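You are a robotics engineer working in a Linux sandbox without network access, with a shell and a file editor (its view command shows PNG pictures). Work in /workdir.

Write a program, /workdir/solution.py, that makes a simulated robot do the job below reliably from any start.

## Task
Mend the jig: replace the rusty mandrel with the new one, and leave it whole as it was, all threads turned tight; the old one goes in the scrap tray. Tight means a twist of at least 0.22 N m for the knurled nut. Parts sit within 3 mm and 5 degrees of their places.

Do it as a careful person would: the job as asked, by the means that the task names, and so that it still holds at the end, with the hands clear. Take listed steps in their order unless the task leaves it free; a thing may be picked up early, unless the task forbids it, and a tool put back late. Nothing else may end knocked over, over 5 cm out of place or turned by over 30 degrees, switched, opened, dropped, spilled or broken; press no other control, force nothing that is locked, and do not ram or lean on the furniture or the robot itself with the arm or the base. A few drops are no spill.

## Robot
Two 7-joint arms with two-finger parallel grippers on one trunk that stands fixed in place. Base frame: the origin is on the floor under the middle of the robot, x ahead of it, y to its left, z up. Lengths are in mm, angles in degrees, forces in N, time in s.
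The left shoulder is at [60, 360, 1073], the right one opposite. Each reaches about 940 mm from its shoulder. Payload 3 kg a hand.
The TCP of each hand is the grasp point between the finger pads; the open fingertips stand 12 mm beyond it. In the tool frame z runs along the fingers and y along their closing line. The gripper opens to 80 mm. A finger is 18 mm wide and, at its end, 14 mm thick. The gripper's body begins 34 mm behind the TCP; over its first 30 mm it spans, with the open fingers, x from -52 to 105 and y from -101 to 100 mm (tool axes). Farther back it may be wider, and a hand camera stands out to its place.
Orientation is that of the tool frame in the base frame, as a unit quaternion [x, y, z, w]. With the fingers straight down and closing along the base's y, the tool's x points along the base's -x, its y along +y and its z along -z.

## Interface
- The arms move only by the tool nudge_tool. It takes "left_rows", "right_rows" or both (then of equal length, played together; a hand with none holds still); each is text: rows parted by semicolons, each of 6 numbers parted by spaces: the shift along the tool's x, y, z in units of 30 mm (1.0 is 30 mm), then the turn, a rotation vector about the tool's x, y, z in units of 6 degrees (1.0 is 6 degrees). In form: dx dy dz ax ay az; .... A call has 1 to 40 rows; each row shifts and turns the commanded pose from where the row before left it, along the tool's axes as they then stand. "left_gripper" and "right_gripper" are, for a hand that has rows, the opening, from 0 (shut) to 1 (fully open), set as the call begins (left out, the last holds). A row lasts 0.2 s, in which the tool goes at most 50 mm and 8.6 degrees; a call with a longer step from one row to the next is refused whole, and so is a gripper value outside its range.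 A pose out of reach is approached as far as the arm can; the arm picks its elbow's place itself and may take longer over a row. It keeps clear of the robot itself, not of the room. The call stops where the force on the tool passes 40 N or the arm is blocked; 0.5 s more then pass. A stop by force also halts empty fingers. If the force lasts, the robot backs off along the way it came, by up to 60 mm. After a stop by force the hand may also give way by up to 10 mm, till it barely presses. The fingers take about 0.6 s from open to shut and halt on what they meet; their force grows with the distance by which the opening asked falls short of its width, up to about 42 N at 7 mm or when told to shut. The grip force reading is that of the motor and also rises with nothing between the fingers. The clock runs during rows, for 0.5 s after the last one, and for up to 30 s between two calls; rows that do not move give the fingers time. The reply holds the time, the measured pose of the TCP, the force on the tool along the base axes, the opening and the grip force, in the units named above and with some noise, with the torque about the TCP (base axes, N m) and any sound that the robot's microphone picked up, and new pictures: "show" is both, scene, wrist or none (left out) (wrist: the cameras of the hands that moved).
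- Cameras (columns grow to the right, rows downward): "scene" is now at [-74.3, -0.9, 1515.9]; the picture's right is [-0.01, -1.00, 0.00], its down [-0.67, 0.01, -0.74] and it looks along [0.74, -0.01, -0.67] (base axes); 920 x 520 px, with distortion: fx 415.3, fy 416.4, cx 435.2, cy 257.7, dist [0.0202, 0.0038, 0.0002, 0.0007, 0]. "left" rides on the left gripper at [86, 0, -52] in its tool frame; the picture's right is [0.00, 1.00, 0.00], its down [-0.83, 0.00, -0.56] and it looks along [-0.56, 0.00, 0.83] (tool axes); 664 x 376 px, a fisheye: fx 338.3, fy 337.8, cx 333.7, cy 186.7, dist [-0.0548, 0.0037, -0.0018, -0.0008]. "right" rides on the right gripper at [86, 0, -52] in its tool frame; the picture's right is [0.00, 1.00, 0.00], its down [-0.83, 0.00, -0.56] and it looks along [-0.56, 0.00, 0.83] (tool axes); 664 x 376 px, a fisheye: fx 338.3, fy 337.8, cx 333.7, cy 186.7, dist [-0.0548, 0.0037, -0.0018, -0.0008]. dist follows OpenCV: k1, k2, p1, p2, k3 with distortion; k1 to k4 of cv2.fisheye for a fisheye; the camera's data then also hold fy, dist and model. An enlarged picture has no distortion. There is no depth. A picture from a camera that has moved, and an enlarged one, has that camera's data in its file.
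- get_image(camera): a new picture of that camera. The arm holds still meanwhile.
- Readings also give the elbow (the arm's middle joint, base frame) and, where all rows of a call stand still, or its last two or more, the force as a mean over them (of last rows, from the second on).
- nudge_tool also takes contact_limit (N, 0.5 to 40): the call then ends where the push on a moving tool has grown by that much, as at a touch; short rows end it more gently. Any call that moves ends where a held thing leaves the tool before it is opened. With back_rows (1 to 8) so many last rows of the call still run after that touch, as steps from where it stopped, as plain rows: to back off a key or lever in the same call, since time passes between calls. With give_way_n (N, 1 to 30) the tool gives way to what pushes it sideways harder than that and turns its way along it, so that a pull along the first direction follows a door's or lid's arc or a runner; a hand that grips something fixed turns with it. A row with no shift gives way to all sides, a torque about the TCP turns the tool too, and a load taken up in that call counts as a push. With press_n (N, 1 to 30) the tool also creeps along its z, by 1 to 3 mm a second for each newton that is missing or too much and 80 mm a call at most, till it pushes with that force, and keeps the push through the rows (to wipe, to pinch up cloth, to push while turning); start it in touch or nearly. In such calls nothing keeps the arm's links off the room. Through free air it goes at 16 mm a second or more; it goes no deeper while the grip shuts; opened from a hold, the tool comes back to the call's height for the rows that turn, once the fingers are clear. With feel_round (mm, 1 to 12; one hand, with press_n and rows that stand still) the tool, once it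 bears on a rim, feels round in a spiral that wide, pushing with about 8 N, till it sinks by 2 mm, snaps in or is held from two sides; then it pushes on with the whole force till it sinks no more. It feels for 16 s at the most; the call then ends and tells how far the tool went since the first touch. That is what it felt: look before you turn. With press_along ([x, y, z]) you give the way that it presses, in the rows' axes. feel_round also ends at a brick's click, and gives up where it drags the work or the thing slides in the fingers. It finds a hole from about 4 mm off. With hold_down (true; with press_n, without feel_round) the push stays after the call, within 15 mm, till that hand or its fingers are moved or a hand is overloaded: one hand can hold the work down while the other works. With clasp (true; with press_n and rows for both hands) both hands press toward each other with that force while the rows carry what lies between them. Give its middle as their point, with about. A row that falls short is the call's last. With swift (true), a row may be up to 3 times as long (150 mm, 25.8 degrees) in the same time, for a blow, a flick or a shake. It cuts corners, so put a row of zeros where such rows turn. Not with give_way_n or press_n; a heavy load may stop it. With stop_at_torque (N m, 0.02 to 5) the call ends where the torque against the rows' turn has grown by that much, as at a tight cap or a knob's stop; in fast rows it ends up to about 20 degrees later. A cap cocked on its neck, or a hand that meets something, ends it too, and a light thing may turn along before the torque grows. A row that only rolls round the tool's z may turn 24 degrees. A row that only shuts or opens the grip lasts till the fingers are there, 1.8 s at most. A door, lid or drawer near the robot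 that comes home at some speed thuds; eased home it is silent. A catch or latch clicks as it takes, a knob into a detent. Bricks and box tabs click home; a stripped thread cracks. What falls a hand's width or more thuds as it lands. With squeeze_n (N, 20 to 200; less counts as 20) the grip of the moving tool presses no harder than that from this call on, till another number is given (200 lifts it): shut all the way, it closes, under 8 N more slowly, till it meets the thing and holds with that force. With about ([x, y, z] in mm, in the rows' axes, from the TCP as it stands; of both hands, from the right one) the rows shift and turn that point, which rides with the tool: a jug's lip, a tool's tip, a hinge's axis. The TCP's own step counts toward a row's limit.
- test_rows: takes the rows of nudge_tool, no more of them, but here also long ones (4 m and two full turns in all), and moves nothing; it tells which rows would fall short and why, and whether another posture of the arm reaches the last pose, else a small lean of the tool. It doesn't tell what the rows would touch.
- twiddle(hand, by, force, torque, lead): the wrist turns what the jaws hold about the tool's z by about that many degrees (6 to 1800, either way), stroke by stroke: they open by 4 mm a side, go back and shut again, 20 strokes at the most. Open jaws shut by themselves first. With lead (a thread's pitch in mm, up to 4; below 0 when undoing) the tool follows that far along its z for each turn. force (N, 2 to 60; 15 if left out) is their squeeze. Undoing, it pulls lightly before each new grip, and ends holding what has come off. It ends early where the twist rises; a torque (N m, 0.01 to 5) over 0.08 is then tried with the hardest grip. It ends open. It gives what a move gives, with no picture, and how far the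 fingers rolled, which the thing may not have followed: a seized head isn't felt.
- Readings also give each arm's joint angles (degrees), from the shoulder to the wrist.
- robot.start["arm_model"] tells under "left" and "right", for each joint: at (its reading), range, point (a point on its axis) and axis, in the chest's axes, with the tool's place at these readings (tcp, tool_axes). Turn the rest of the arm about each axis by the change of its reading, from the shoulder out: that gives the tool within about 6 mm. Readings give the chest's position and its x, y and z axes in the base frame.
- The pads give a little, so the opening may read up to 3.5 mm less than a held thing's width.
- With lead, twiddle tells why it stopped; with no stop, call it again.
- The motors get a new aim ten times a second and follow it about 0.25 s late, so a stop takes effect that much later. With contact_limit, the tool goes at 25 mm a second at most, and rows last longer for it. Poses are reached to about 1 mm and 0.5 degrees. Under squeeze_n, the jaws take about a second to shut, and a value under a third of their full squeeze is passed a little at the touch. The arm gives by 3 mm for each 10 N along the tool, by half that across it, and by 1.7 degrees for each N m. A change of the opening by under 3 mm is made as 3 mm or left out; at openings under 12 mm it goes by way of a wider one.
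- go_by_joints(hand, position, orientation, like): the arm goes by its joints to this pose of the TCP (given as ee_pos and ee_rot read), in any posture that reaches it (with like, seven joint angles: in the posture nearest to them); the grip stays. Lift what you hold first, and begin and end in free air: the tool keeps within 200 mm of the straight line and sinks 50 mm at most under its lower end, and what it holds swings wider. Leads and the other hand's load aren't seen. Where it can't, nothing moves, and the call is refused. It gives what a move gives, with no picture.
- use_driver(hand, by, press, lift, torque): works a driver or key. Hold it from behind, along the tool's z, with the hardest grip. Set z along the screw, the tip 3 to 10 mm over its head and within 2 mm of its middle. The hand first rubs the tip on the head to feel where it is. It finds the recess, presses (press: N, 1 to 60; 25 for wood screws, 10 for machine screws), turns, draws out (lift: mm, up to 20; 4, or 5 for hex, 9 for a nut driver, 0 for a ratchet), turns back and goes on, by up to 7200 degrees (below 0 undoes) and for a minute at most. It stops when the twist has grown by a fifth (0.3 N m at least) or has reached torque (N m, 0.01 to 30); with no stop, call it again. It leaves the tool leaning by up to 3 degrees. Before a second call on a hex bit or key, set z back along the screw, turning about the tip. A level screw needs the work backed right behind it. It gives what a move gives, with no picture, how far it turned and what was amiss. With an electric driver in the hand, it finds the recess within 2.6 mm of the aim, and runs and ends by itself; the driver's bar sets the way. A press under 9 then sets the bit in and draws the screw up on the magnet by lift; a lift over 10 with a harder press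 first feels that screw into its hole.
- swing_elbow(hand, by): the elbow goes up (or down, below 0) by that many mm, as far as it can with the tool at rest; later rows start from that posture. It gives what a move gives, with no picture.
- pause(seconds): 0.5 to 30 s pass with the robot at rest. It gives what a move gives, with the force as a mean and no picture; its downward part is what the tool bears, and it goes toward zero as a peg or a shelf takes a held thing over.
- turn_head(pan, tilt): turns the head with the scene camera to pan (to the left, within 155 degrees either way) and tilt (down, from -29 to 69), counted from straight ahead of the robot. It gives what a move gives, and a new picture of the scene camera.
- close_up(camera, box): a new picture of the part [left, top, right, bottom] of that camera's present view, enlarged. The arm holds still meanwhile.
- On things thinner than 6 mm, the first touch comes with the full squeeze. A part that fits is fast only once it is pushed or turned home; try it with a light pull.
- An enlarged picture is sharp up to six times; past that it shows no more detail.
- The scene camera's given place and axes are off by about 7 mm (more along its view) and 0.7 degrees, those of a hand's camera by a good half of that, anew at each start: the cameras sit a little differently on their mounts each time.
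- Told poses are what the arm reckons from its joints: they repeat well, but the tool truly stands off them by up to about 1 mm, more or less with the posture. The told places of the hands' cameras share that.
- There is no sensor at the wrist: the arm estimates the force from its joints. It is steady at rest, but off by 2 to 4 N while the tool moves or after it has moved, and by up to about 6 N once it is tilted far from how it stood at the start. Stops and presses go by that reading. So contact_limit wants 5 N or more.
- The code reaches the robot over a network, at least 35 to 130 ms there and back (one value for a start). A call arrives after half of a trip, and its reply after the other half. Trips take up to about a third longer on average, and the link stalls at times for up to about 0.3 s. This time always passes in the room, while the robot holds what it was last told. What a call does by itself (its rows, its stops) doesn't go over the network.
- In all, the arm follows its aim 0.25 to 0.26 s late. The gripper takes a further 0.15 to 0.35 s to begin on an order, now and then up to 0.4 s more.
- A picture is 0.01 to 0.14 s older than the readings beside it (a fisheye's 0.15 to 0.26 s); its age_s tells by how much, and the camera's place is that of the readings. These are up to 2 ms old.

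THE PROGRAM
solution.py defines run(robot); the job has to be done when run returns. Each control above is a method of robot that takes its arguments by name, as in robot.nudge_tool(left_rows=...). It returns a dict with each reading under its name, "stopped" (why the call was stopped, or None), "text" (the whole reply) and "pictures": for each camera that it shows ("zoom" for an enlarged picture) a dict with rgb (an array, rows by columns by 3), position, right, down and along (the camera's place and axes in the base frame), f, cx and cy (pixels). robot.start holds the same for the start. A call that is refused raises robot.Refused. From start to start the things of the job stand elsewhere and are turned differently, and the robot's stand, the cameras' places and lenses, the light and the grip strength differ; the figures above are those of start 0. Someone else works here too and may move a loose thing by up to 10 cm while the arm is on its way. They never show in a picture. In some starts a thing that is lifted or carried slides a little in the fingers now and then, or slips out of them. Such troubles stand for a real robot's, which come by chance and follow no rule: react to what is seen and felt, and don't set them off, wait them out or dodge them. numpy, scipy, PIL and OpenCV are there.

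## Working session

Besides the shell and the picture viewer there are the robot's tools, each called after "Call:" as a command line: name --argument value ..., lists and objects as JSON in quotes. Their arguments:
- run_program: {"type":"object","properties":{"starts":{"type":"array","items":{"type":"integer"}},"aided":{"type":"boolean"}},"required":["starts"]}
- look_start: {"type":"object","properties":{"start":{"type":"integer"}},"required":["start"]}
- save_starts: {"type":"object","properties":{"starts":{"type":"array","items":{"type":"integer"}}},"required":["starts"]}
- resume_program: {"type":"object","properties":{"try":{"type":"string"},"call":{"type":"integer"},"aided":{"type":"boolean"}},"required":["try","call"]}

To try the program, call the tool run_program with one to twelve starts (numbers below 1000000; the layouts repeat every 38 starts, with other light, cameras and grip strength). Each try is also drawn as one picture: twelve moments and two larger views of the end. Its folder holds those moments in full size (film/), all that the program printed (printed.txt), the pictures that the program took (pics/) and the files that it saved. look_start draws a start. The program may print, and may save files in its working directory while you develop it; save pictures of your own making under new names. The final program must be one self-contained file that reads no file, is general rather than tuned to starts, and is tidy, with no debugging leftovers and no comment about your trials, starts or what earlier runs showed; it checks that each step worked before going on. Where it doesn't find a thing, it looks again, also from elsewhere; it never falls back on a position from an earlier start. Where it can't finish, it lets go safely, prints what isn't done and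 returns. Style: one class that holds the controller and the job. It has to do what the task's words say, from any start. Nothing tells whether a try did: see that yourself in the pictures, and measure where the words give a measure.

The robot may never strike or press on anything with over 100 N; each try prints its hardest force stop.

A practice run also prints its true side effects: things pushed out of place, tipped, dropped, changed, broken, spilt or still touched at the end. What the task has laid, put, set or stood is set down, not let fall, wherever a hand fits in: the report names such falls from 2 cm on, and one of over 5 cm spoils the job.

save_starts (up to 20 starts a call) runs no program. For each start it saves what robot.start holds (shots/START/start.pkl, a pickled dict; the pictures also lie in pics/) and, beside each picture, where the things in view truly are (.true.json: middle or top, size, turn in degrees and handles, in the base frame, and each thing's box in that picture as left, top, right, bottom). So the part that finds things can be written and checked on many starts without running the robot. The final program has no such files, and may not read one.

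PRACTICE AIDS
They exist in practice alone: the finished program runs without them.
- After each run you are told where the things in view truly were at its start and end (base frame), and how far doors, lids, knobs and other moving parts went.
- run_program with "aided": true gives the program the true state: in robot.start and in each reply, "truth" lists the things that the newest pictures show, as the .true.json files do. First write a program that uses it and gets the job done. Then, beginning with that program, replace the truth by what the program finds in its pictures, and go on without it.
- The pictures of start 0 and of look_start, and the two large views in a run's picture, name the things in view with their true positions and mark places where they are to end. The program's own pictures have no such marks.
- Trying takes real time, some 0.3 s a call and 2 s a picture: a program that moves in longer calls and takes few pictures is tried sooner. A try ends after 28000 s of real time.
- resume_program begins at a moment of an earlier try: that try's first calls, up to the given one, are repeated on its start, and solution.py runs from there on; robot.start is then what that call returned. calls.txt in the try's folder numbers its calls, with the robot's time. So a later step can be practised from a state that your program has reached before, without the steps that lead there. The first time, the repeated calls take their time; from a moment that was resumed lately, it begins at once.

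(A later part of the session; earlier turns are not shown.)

View /tmp/a.jpg

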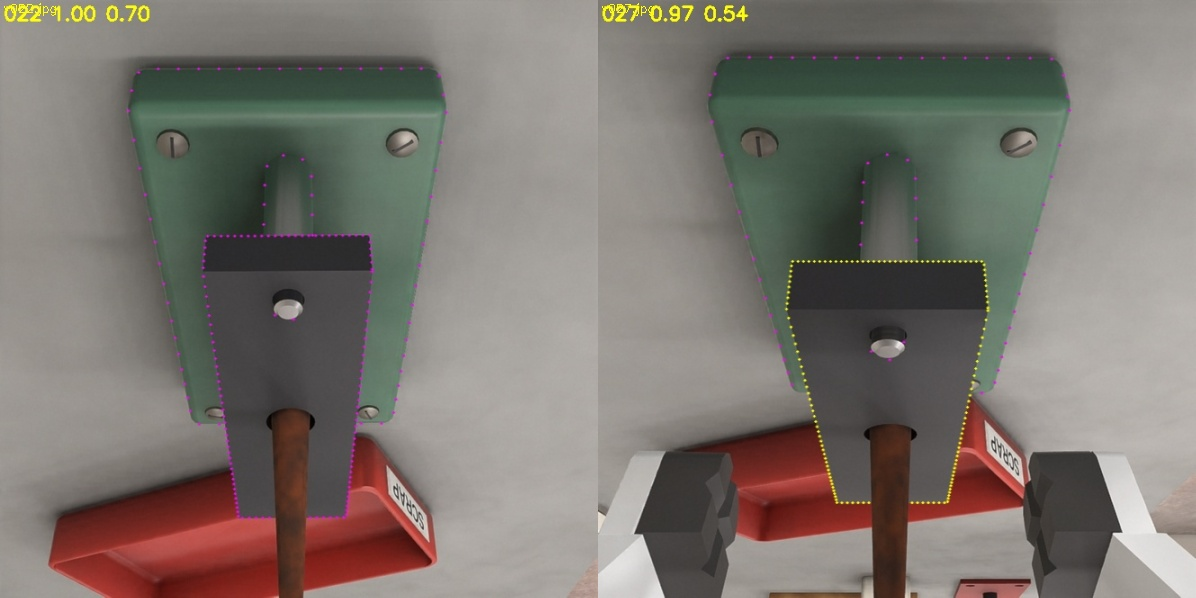

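```bash
cd /workdir; ls; wc -l src/*; cat src/a_geometry.py
```

```text
dev
pics
runs
shots
solution.py
src
start0
tmp_a.png
  314 src/a_geometry.py
  276 src/b_vision.py
   90 src/c_arm.py
  937 src/d_job.py
 1617 total
"""Mends the rolling jig: the rusty mandrel goes in the scrap tray, the new one in its place.

Things are found by fitting their outlines to the pictures. Grips, free places on the bench and
ways are chosen with models of the arms and hands. Lengths are in mm and angles in degrees; a
pose is a 4 x 4 matrix in the base frame.
"""
import functools
import itertools
from collections import Counter, namedtuple

import cv2
import numpy as np
from scipy.ndimage import maximum_filter1d
from scipy.spatial import ConvexHull
from scipy.spatial.transform import Rotation

# ---------------------------------------------------------------------------------- geometry

X, Y, Z = np.eye(3)


def unit(vector):
    return np.asarray(vector, float) / np.linalg.norm(vector)


def turn(vector):
    """The rotation matrix of a rotation vector."""
    return cv2.Rodrigues(np.radians(np.asarray(vector, float)))[0]


def turn_vector(rotation):
    return Rotation.from_matrix(rotation).as_rotvec(degrees=True)


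def pose(position=(0, 0, 0), rotation=np.eye(3)):
    result = np.eye(4)
    result[:3, :3], result[:3, 3] = rotation, position
    return result


def turned(vector):
    return pose(rotation=turn(vector))


def apply(place, points):
    return np.asarray(points, float) @ place[:3, :3].T + place[:3, 3]


def shifted(place, shift, by=(0, 0, 0)):
    """The pose, shifted and turned about its own origin, both along the base axes."""
    return pose(place[:3, 3] + shift, turn(by) @ place[:3, :3])


def offset(start, end):
    """The shift and the turn that lead from one pose to another."""
    return end[:3, 3] - start[:3, 3], turn_vector(end[:3, :3] @ start[:3, :3].T)


def apart(start, end):
    """The distance and the angle between two poses."""
    return np.linalg.norm(offset(start, end), axis=1)


def nearest(places, place):
    return min(places, key=lambda other: apart(place, other)[1])


def heading(azimuth):
    return turn(azimuth * Z) @ X


def level(place):
    """The pose without its tilt."""
    return pose(place[:3, 3], turn(np.degrees(np.arctan2(place[1, 0], place[0, 0])) * Z))


def pointing(azimuth, dip):
    """Tool axes with the fingers dipped along a heading and the camera on top or ahead."""
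    return turn(azimuth * Z) @ turn(dip * Y) @ np.column_stack([Z, -Y, X])


def line(start, end, mm, degrees=8.0):
    """Poses that lead evenly from one pose to another, without the first."""
    shift, by = offset(start, end)
    count = int(np.ceil(max(np.linalg.norm(shift) / mm, np.linalg.norm(by) / degrees, 1)))
    return [shifted(start, shift * k / count, by * k / count) for k in range(1, count + 1)]


def through(corners, mm, degrees=8.0):
    return [place for a, b in zip(corners, corners[1:]) for place in line(a, b, mm, degrees)]


def rows_of(way):
    """The text of the rows that lead from the first pose through the others."""
    steps = [np.linalg.inv(a) @ b for a, b in zip(way, way[1:])]
    rows = [np.r_[step[:3, 3] / 30, turn_vector(step[:3, :3]) / 6] for step in steps]
    return ";".join(" ".join(f"{value:.5f}" for value in row) for row in rows)


def doubt_of(mm, height, tilt, yaw):
    """The covariance of a shift and a turn."""
    return np.diag(np.square([mm, mm, height, tilt, tilt, yaw]))


def moves_about(pivot, axes, place):
    """Columns that tell how unit shifts along axes, and turns about them at a pivot, move a pose."""
    swing = np.radians(np.cross(axes.T, place[:3, 3] - pivot).T)
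    return np.block([[axes, swing], [0 * axes, axes]])


# ------------------------------------------------------------------------------------ shapes

# A shape is a list of convex pieces. A hue weighs a picture's channels so that the piece stands
# out; steel has none, and any edge counts for it.
Piece = namedtuple("Piece", "points planes hue")
GREEN, RED, RUST = (-1.6, 1.6, 0, 0), (1, -1, 0, 0), (-0.7, 0.7, -0.7, -1.1)
WOOD, BRASS, STEEL = (1.2, 0, -1.2, 0), (0.4, 0.4, -0.8, 0), (0, 0, 0, 0)
BLACK, WHITE = (-0.4, -0.4, -0.4, 0), (0.4, 0.4, 0.4, 0)


def piece(hue, points):
    points = np.unique(np.round(points, 4), axis=0)
    return Piece(points, np.unique(ConvexHull(points).equations.round(5), axis=0), hue)


def box(hue, x, y, z):
    return piece(hue, list(itertools.product(x, y, z)))


def lathe(hue, *profile, y=0.0):
    """A round piece about z, from pairs of height and radius."""
    ring = np.array([heading(azimuth) for azimuth in range(0, 360, 12)])
    return piece(hue, np.vstack([ring * radius + (0, y, z) for z, radius in profile]))


def slab(hue, length, width, corner, *profile):
    """A block with round corners, from pairs of height and how far its side stands back there."""
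    points = []
    for quarter, signs in enumerate([(1, 1, 0), (-1, 1, 0), (-1, -1, 0), (1, -1, 0)]):
        centre = np.multiply(signs, (length / 2 - corner, width / 2 - corner, 0))
        points += [centre + (corner - back) * heading(90 * quarter + azimuth) + z * Z
                   for azimuth in (0, 30, 60, 90) for z, back in profile]
    return piece(hue, points)


def placed(shape, place):
    """The pieces of a shape, moved to a pose."""
    back = np.linalg.inv(place)
    return [Piece(apply(place, part.points), part.planes @ back, part.hue) for part in shape]


def skin(shape):
    """Points all over a shape's surface, at most 6 mm apart."""
    points = []
    for part in shape:
        limits = zip(part.points.min(axis=0), part.points.max(axis=0))
        ticks = [np.linspace(a, b, 2 * int(np.ceil((b - a) / 12)) + 1) for a, b in limits]
        grid = np.stack(np.meshgrid(*ticks), -1).reshape(-1, 3)
        depth = (grid @ part.planes[:, :3].T + part.planes[:, 3]).max(axis=1)
        points += [grid[(depth < 0.5) & (depth > -4)], part.points[::3]]
    return np.vstack(points)


def lowest(shape, places):
    """The height of a shape's lowest point at one pose or at many."""
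    points = np.vstack([part.points for part in shape])
    return (places[..., 2, :3] @ points.T).min(axis=-1) + places[..., 2, 3]


def gap(shape, place, points):
    """How far the points stay from a shape at a pose, counted up to 30."""
    local, least = apply(np.linalg.inv(place), points), 30.0

    def within(corners):
        inside = (local > corners.min(axis=0) - least) & (local < corners.max(axis=0) + least)
        return local[inside.all(axis=1)]

    local = within(np.vstack([part.points for part in shape]))
    for part in shape:
        depths = within(part.points) @ part.planes[:, :3].T + part.planes[:, 3]
        least = depths.max(axis=1).min(initial=least)
    return least


def mandrel(hue):
    taper = zip(np.linspace(-43.7, 63.2, 7), np.linspace(6.8, 1.8, 7))
    return [lathe(hue, *taper, (66, 1.1)), lathe(hue, (-48, 9), (-43.7, 9)),
            lathe(hue, (-66, 5), (-48, 5))]


PALM = piece(WHITE, [(side * x, y, z) for side in (1, -1) for y in (-102, 102)
                     for x, z in ((22, -34), (32, -55), (32, -103))])


def fingers(width, sides):
    """The slanted parts of the fingers, between the pads and the gripper's body."""
    return [piece(WHITE, [(x, side * (width / 2 + y), z) for x in sides
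                          for y, z in ((7, -6), (17, -6), (14, -34), (31, -34))])
            for side in (1, -1)]


@functools.cache
def hand_shape(width):
    """The pads, then the fingers, the gripper's body, the wrist and the camera on its stalk."""
    cube = [box(BLACK, *[(-13.7, 13.7)] * 3)]
    return [*[box(BLACK, (-9, 9), side * (width / 2 + np.array([0, 14])), (-7, 12))
              for side in (1, -1)],
            *fingers(width, (-10, 10)), PALM, box(BLACK, (-52, -30), (-18, 18), (-68, -34)),
            lathe(WHITE, (-230, 50), (-103, 50)),
            piece(BLACK, [(x, y, z + dz) for x, z in ((25, -97), (78, -62))
                          for y in (-10, 10) for dz in (-12, 12)]),
            *placed(cube, pose((86, 0, -52), turn(-34 * Y)))]


def swept_hand(width):
    """The room that a hand needs to come or leave along its fingers."""
    return [part for back in (0, 0.5, 1)
            for part in placed(hand_shape(width), pose(-back * STANDOFF * Z))]


def pad_marks(width):
    """The dark pads and their white shells, in the tool frame."""
    return [box(hue, x, side * (width / 2 + np.array(y)), (-6.3, 9.6)) for side in (1, -1)
            for hue, x, y in [(BLACK, (-7, 9.3), (-0.2, 9.5)), (WHITE, (8.3, 9.3), (9.5, 14.5))]]


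def finger_cover(width, thickness):
    """What the fingers hide, with the pads counted up to that thickness."""
    return [box(BLACK, (-12, 11), side * (width / 2 + np.array([-1.5, thickness])), (-6, 11))
            for side in (1, -1)] + fingers(width, (-12, 11)) + [PALM]


# The jig, the holder and the tray have their origins on the bench, the parts in their middles.
# The jig's x points away from the robot and its y along the row of posts.
SHAPES = {
    "jig": [slab(GREEN, 84.3, 150, 3.7, (0, 3.6), (1, 1), (3.6, 0), (16.4, 0), (19, 1), (20, 3.6)),
            lathe(STEEL, (20, 14), (29.5, 14)), lathe(STEEL, (29.5, 9.9), (42.2, 9.9)),
            *[lathe(STEEL, (20, 6.5), (56, 6.5), y=y) for y in (-54, 54)],
            *[lathe(STEEL, (56, 3.45), (71, 3.45), (72, 2.45), y=y) for y in (-54, 54)]],
    "holder": [box(WOOD, (-60, 60), (-35, 35), (0, 30))],
    "tray": [slab(RED, 190.3, 100.3, 8.2, (0, 2), (28, 0))],
    "rest": [box(BLACK, (-20, 20), (-64, 64), (-6, 6))],
    "nut": [lathe(BRASS, (-8, 17.7), (8, 17.7))],
    "old": mandrel(RUST),
    "new": mandrel(STEEL),
}
SEATS = {"rest": 62, "nut": 44, "old": 90, "new": 90}    # the heights of the parts' middles
STACK = {name: pose(SEATS[name] * Z) for name in ("rest", "nut", "old")}
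SHAPES["whole"] = sum((placed(SHAPES[name], STACK[name]) for name in STACK), SHAPES["jig"])
SKINS = {name: skin(shape) for name, shape in SHAPES.items()}
FULL_TRAY = SKINS["tray"]
SKINS["tray"] = FULL_TRAY[(np.abs(FULL_TRAY[:, :2]) > (88, 44)).any(axis=1) | (FULL_TRAY[:, 2] < 1)]
NAMES = {"whole": "jig", "jig": "jig", "holder": "mandrel holder", "tray": "scrap tray",
         "rest": "paper rest", "nut": "knurled nut", "old": "rusty mandrel", "new": "new mandrel"}
BENCH_HEIGHT = 720
STANDOFF = 45
WORKING_ROOM = [box(STEEL, (-130, 50), (-70, 70), (0, 300))]
HOLDER_SEATS = [pose((x, 0, 78)) for x in (-30, 30)]
TRAY_FLOOR = 4
THREAD_LENGTH = 6

LYING = pose(6 * Z, turn(93.85 * Y))
STANCES = {"jig": [pose()], "holder": [pose()], "tray": [pose()], "rest": [pose(6 * Z)],
           "nut": [pose(8 * Z), pose(17.7 * Z, turn(90 * Y))],
           "old": [LYING, pose(66 * Z)], "new": [LYING, pose(66 * Z)]}


def yaws_of(name, stance):
    """The turns in which to search for a thing in a stance."""
    if name not in ("nut", "old", "new"):
        return range(-90, 90, 5)
    return range(0, 360, 5) if abs(stance[2, 2]) < 0.5 else [0]


def grip_at(point, azimuth, dip):
    """The tool's pose with the middle of the pads at a point."""
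    return pose(point, pointing(azimuth, dip)) @ pose(-3 * Z)


# widths: what the fingers read on the part. laid: its pose as it is set on the bench.
# grips: poses of the tool in its frame, the best first.
Part = namedtuple("Part", "opening widths laid grips")
MANDREL = Part(30, (2.5, 15), LYING,
               [grip_at((0, 0, 8), 0, 5), grip_at((0, 0, 8), 0, 16), grip_at((0, 0, -18), 0, 6),
                grip_at((0, 0, -18), 0, -4) @ turned(180 * Z)])
PARTS = {
    "rest": Part(50, (35, 43), pose(6 * Z),
                 [grip_at((0, 47, 6.7), 90, 112), grip_at((0, 0, 5), 90, 90),
                  grip_at((0, 45, 5), 90, 90)]),
    "nut": Part(43, (30, 38), pose(15 * Z, turn(25 * Y)),
                [grip_at((-2, 0, 3), 0, 20), grip_at((-1, 0, 7), 0, 46)]),
    "old": MANDREL,
    "new": MANDREL,
}


def alike(name, place):
    """The poses in which a thing looks the same. A round part that lies has its x downward."""
    if name not in ("nut", "old", "new"):
        turns = (0 * Z, 180 * Z, 180 * Y, 180 * X)[:4 if name == "rest" else 2]
        return [place @ turned(by) for by in turns]
    axis = place[:3, 2]
    across = unit(np.cross(axis, X if abs(axis[2]) > 0.8 else -Z))
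    frame = pose(place[:3, 3], np.column_stack([np.cross(across, axis), across, axis]))
    return [frame @ turned(roll * Z) for roll in range(0, 360, 5)]


def over_ground(name, places, grip):
    """The tool's poses for a grip, raised where the fingertips would come lower than the part."""
    tools = places @ grip
    depths = lowest(SHAPES[name], places) - lowest(hand_shape(PARTS[name].opening)[:2], tools)
    lifts = np.maximum(0, depths + 1.2)
    tools[..., 2, 3] += lifts
    return tools, lifts
```

```bash
cd /workdir; cat src/b_vision.py
```

```text
# ------------------------------------------------------------------------------------ vision

# A picture without distortion: its channels, the camera's pose, its focal length and its centre.
View = namedtuple("View", "image eye focal centre")
Match = namedtuple("Match", "place doubt quality score")


def channels(rgb):
    """Log red, green and blue, and how much more or less red than rust each pixel is."""
    logs = np.log(np.float32(rgb) + 15)
    return np.dstack([logs, np.abs(logs[..., 0] - logs[..., 1] - 0.42)])


def eye_of(picture):
    axes = np.column_stack([picture["right"], picture["down"], picture["along"]])
    return pose(picture["position"], Rotation.from_matrix(axes).as_matrix())


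def box_round(lens, points):
    """The part of a camera's own picture that holds points given in the camera's frame."""
    across = np.linalg.norm(points[:, :2], axis=1, keepdims=True) + 1e-9
    angles = np.arctan2(across, points[:, 2:])
    radii = angles + lens["dist"][0] * angles ** 3 if lens["model"] == "fisheye" else np.tan(angles)
    pixels = lens["f"] * radii * points[:, :2] / across + (lens["cx"], lens["cy"])
    size = np.array(lens["rgb"].shape[1::-1])
    low = np.clip(pixels.min(axis=0) - 22, 0, size - 90)
    return np.r_[low, np.clip(pixels.max(axis=0) + 22, low + 90, size)].astype(int).tolist()


def project(view, points):
    """The pixels and the depths of points."""
    local = (np.asarray(points, float) - view.eye[:3, 3]) @ view.eye[:3, :3]
    return view.focal * local[..., :2] / np.maximum(local[..., 2:], 1) + view.centre, local[..., 2]


def framed(view, pixels, margin):
    return ((pixels > margin) & (pixels < np.subtract(view.image.shape[1::-1], margin))).all(-1)


def hidden(eye, points, pieces):
    """Which points lie in or behind one of the pieces."""
    result = np.zeros(len(points), bool)
    for blocker in pieces:
        start = blocker.planes[:, :3] @ eye + blocker.planes[:, 3] + 0.15
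        rate = (points - eye) @ blocker.planes[:, :3].T
        cross = -start / np.where(np.abs(rate) < 1e-9, 1e-9, rate)
        enter = np.where(rate < 0, cross, 0).max(axis=1)
        result |= enter < np.minimum(np.where(rate >= 0, cross, 1).min(axis=1), 1)
    return result


def outline(view, pieces, blockers, count=260):
    """Visible points on the outlines of the pieces, outward normals, hues and the length in px."""
    points, normals, hues = [np.zeros((0, 3))], [np.zeros((0, 2))], [np.zeros((0, 4))]
    for part in pieces:
        corners = part.points[project(view, part.points)[1] > 15]
        if len(corners) < 4:
            continue
        pixels = project(view, corners)[0]
        order = cv2.convexHull(pixels.astype(np.float32), returnPoints=False).ravel()
        after = np.roll(order, -1)
        sides = pixels[after] - pixels[order]
        lengths = np.linalg.norm(sides, axis=1) + 1e-9
        ends = np.cumsum(lengths)
        marks = np.arange(0.5, ends[-1], 1.5)
        side = np.searchsorted(ends, marks)
        share = ((ends[side] - marks) / lengths[side])[:, None]
        points.append(share * corners[order[side]] + (1 - share) * corners[after[side]])
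        normals.append(sides[side, ::-1] * (1, -1) / lengths[side, None])
        hues.append(np.tile(part.hue, (len(side), 1)))
    points, normals, hues = np.vstack(points), np.vstack(normals), np.vstack(hues)
    keep = np.flatnonzero(framed(view, project(view, points)[0], 6))
    stride = max(1, len(keep) // count)
    keep = keep[::stride][~hidden(view.eye[:3, 3], points[keep[::stride]], [*pieces, *blockers])]
    return points[keep], normals[keep], hues[keep], 1.5 * stride * len(keep)


def sample(image, pixels):
    pixels = pixels.astype(np.float32)
    return cv2.remap(image, pixels[..., 0], pixels[..., 1], cv2.INTER_LINEAR,
                     borderMode=cv2.BORDER_REPLICATE)


def contrast(image, pixels, normals, hues, gap):
    """How well the step across each pixel suits an outline of that hue."""
    step = sample(image, pixels - gap * normals) - sample(image, pixels + gap * normals)
    any_edge = 2 * np.abs(step[..., :3]).max(axis=-1)
    return np.where(np.any(hues, axis=-1), (step * hues).sum(axis=-1), any_edge)


def motion(view, points, origin):
    """How the points' pixels move with a shift and a turn about the origin: n x 2 x 6."""
    pixels = project(view, points)[0]
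    moves = [*np.eye(3), *[np.radians(np.cross(axis, points - origin)) for axis in np.eye(3)]]
    return np.stack([project(view, points + 0.01 * move)[0] - pixels for move in moves], -1) / 0.01


def match(view, shape, guess, errors, blockers=()):
    """Fits a shape's outline to a picture.

    The columns of errors are the ways in which the guess may be off (a shift and a turn, one
    standard deviation each). The quality is the share of the outline that lies on an edge. The
    score is for choosing among fits: it also counts the outline's length and a fit's oddness.
    """
    random, failed = np.random.default_rng(0), Match(guess, errors @ errors.T, 0.0, 0.0)
    blurred = functools.cache(lambda blur: cv2.GaussianBlur(view.image, (0, 0), blur))

    def edges_at(weights):
        place = shifted(guess, *np.split(errors @ weights, 2))
        points, normals, hues, length = outline(view, placed(shape, place), blockers)
        slope = motion(view, points, place[:3, 3]) @ errors
        return *project(view, points), normals, hues, slope, length

    def jump(weights, spread):
        pixels, _, normals, hues, slope, _ = edges_at(weights)
        if len(pixels) < 25:
            return weights
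        tries = random.normal(0, spread, (1000, 6)) * (np.arange(1000) > 0)[:, None]
        moves = (tries @ slope.reshape(-1, 6).T).reshape(1000, -1, 2)
        blur = float(np.clip(np.round(moves.std() / 9), 0.8, 6))
        steps = contrast(blurred(blur), pixels + moves, normals, hues, 1.2 * blur)
        sizes = (pixels + moves).std(axis=1).sum(axis=1) / pixels.std(axis=0).sum()
        scores = np.tanh(steps / 0.25).mean(axis=1) * np.minimum(1, sizes) ** 0.5
        return weights + tries[(scores - 0.003 * ((weights + tries) ** 2).sum(axis=1)).argmax()]

    def settle(weights):
        for reach in (7, 5, 3, 3):
            pixels, depths, normals, hues, slope, length = edges_at(weights)
            if len(pixels) < 25:
                return failed
            shifts = np.arange(-reach - 1, reach + 1.1, 0.25)[:, None]
            steps = contrast(blurred(0.8), pixels + shifts[..., None] * normals, normals, hues, 1.2)
            best = (steps * np.exp(-0.5 * (shifts / (1.5 * reach)) ** 2)).argmax(axis=0)
            misses, strengths = shifts[best, 0], steps[best, np.arange(len(best))]
            noise, clear = np.hypot(0.35, 0.2 * view.focal / depths), strengths > 0.09
            rows, change = np.einsum("ni,nij->nj", normals, slope), np.zeros(6)
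            for _ in range(4):
                left = (misses - rows @ change) / noise
                trust = clear * np.tanh(strengths / 0.2) / (1 + (left / 1.5) ** 2) / noise ** 2
                trust *= min(1, 50 / len(pixels))
                spread = np.linalg.inv(rows.T @ (trust[:, None] * rows) + np.eye(6))
                change = spread @ (rows.T @ (trust * misses) - weights)
            weights = weights + change
        quality = np.mean(clear & (np.abs(left) < 2.5))
        score = length * (quality - 0.35) * np.exp(-weights @ weights / 100)
        return Match(shifted(guess, *np.split(errors @ weights, 2)), errors @ spread @ errors.T,
                     quality, score)

    best = failed
    for k, spreads in enumerate([(0.4, 0.15), (1.2, 0.5, 0.2, 0.1), *[(2, 1, 0.4, 0.15)] * 3]):
        found = settle(functools.reduce(jump, spreads, np.zeros(6)))
        best = max(best, found, key=lambda found: found.score)
        if k and best.quality > 0.85:
            break
    return best


CELL = 2.0


def overhead(view, centre, half):
    """The picture, redrawn on a square of the level plane about a centre, and what it covers."""
    eye = pose(view.eye[:3, 3], np.column_stack([X, -Y, -Z]))
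    corner = centre + (-half, half, 0)
    top = View(None, eye, (eye[2, 3] - centre[2]) / CELL, np.zeros(2))
    ticks = np.arange(0, 2 * half, CELL)
    grid = corner + ticks[None, :, None] * X - ticks[:, None, None] * Y
    pixels = project(view, grid)[0]
    image = sample(cv2.GaussianBlur(view.image, (0, 0), 1), pixels)
    return top._replace(image=image, centre=-project(top, corner)[0]), grid, framed(view, pixels, 4)


def hull_of(pixels):
    return cv2.convexHull(np.round(pixels).astype(np.int32))


def search(view, shape, stances, centre, half, known=()):
    """The likeliest poses of a shape that stands anywhere on a square of a level plane.

    The outlines of known pieces don't count.
    """
    top, grid, covered = overhead(view, centre, half + 200)
    hulls = [hull_of(project(top, part.points)[0]) for part in known]
    covered = cv2.polylines(np.uint8(covered), hulls, True, 0, 4)
    shape = [part for part in shape if part.hue == shape[0].hue]
    cells = project(top, grid)[0]
    edges = [np.tanh(contrast(top.image, cells, heading(azimuth)[:2], shape[0].hue, 1.2) / 0.25)
             .astype(np.float32) * covered for azimuth in range(0, 360, 20)]
    found = []
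    for stance in stances:
        tall = np.ptp(np.vstack([part.points for part in placed(shape, stance)])[:, 2])
        reach = int(np.clip(4 * top.focal / tall, 8, 45))
        ticks = np.arange(-half, half, 2 * reach * CELL) + reach * CELL
        for x, y in itertools.product(ticks, ticks):
            place = shifted(stance, centre + (x, y, 0))
            if not framed(view, project(view, place[:3, 3])[0], -100):
                continue
            points, normals, *_ = outline(top, placed(shape, place), [], 50)
            pixels = project(top, points)[0].round().astype(int)
            if len(pixels) < 10 or not framed(top, pixels, reach + 1).all():
                continue
            sides = np.round(np.degrees(np.arctan2(*normals.T[::-1])) / 20).astype(int)
            scores = sum(edges[side][v - reach:v + reach + 1, u - reach:u + reach + 1]
                         for (u, v), side in zip(pixels, sides)) / len(pixels)
            v, u = np.subtract(np.unravel_index(scores.argmax(), scores.shape), reach)
            scale = project(top, place[:3, 3])[1] / top.focal
            found.append((scores.max(), shifted(place, scale * np.array([u, -v, 0]))))
    best = []
    for _, place in sorted(found, key=lambda item: -item[0]):
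        if len(best) < 40 and all(apart(place, other)[0] > 15 or place[:3, 2] @ other[:3, 2] < 0.8
                                  for other in best):
            best.append(place)
    return best


def looks_bright(view, place):
    """Whether a mandrel at that place would be of bare steel: neither coloured nor black."""
    pixels = project(view, apply(place, np.outer(np.linspace(-40, 50, 20), Z)))[0]
    colours = sample(view.image, pixels[None])[0, :, :3]
    return np.median(np.ptp(colours, axis=1)) < 0.35 and np.median(colours) > 4.3


# Points on the bench's plane, masks of where it is bare and where it is known, and points in walls.
Bench = namedtuple("Bench", "grid free ground walls")


def painted(size, outlines):
    """A mask that holds the convex hulls of sets of pixels."""
    mask = np.zeros(size, np.uint8)
    for pixels in outlines:
        cv2.fillConvexPoly(mask, hull_of(pixels), 1)
    return mask


def bench_map(view, centre, pieces):
    """The bare bench about a centre, and walls round all that stands on it but the pieces."""
    top, grid, covered = overhead(view, centre, 540)
    known = painted(covered.shape, [project(top, part.points)[0] for part in pieces])
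    known = cv2.dilate(known, np.ones((31, 31))) > 0
    near = covered & ~known & (np.linalg.norm(grid - centre, axis=-1) < 200)
    tint = (cv2.GaussianBlur(top.image, (0, 0), 1) - np.median(top.image[near], axis=0))[..., :3]
    shade = tint.mean(axis=-1)
    step = cv2.morphologyEx(shade, cv2.MORPH_GRADIENT, np.ones((3, 3)))
    bare = covered & (np.ptp(tint, axis=-1) < 0.12) & (np.abs(shade) < 0.5) & (step < 0.07)
    bare = cv2.morphologyEx(np.uint8(bare), cv2.MORPH_OPEN, np.ones((9, 9)))
    regions = cv2.connectedComponents(bare, connectivity=4)[1]
    free = np.uint8(regions == np.bincount(regions[near & (bare > 0)]).argmax())
    spanned = cv2.erode(painted(free.shape, [cv2.findNonZero(free)]), np.ones((25, 25)))
    border = grid[(spanned & cv2.dilate(free, np.ones((3, 3))) > free) & ~known][::4]
    walls = np.vstack([border + z * Z for z in range(10, 260, 20)])
    return Bench(grid, free, cv2.dilate(free, np.ones((11, 11))) | known, walls)


def cells_of(bench, points):
    return (points - bench.grid[0, 0])[..., :2] * (1, -1) / CELL


def over_bench(bench, point):
    return sample(bench.ground, cells_of(bench, point[None, None])).any()


def free_places(bench, pieces, name, stance, bias):
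    """Poses of a part on the bare bench and clear of the pieces, each with a cost."""
    taken = painted(bench.free.shape, [cells_of(bench, part.points) for part in pieces])
    room = cv2.distanceTransform(np.uint8(bench.free > taken), cv2.DIST_L2, 5) * CELL
    centres, found = bench.grid[::8, ::8][room[::8, ::8] > 15], []
    for yaw in range(0, 360, 15):
        place = turned(yaw * Z) @ stance
        points = centres[:, None] + apply(place, SKINS[name][::7])
        margins = sample(room, cells_of(bench, points)).min(axis=1)
        costs = np.where(margins > 8, bias(centres) + 0.6 * np.maximum(0, 45 - margins), np.inf)
        found += [(costs[k], shifted(place, centres[k]))
                  for k in np.argsort(costs)[:25] if costs[k] < np.inf]
    return found
```

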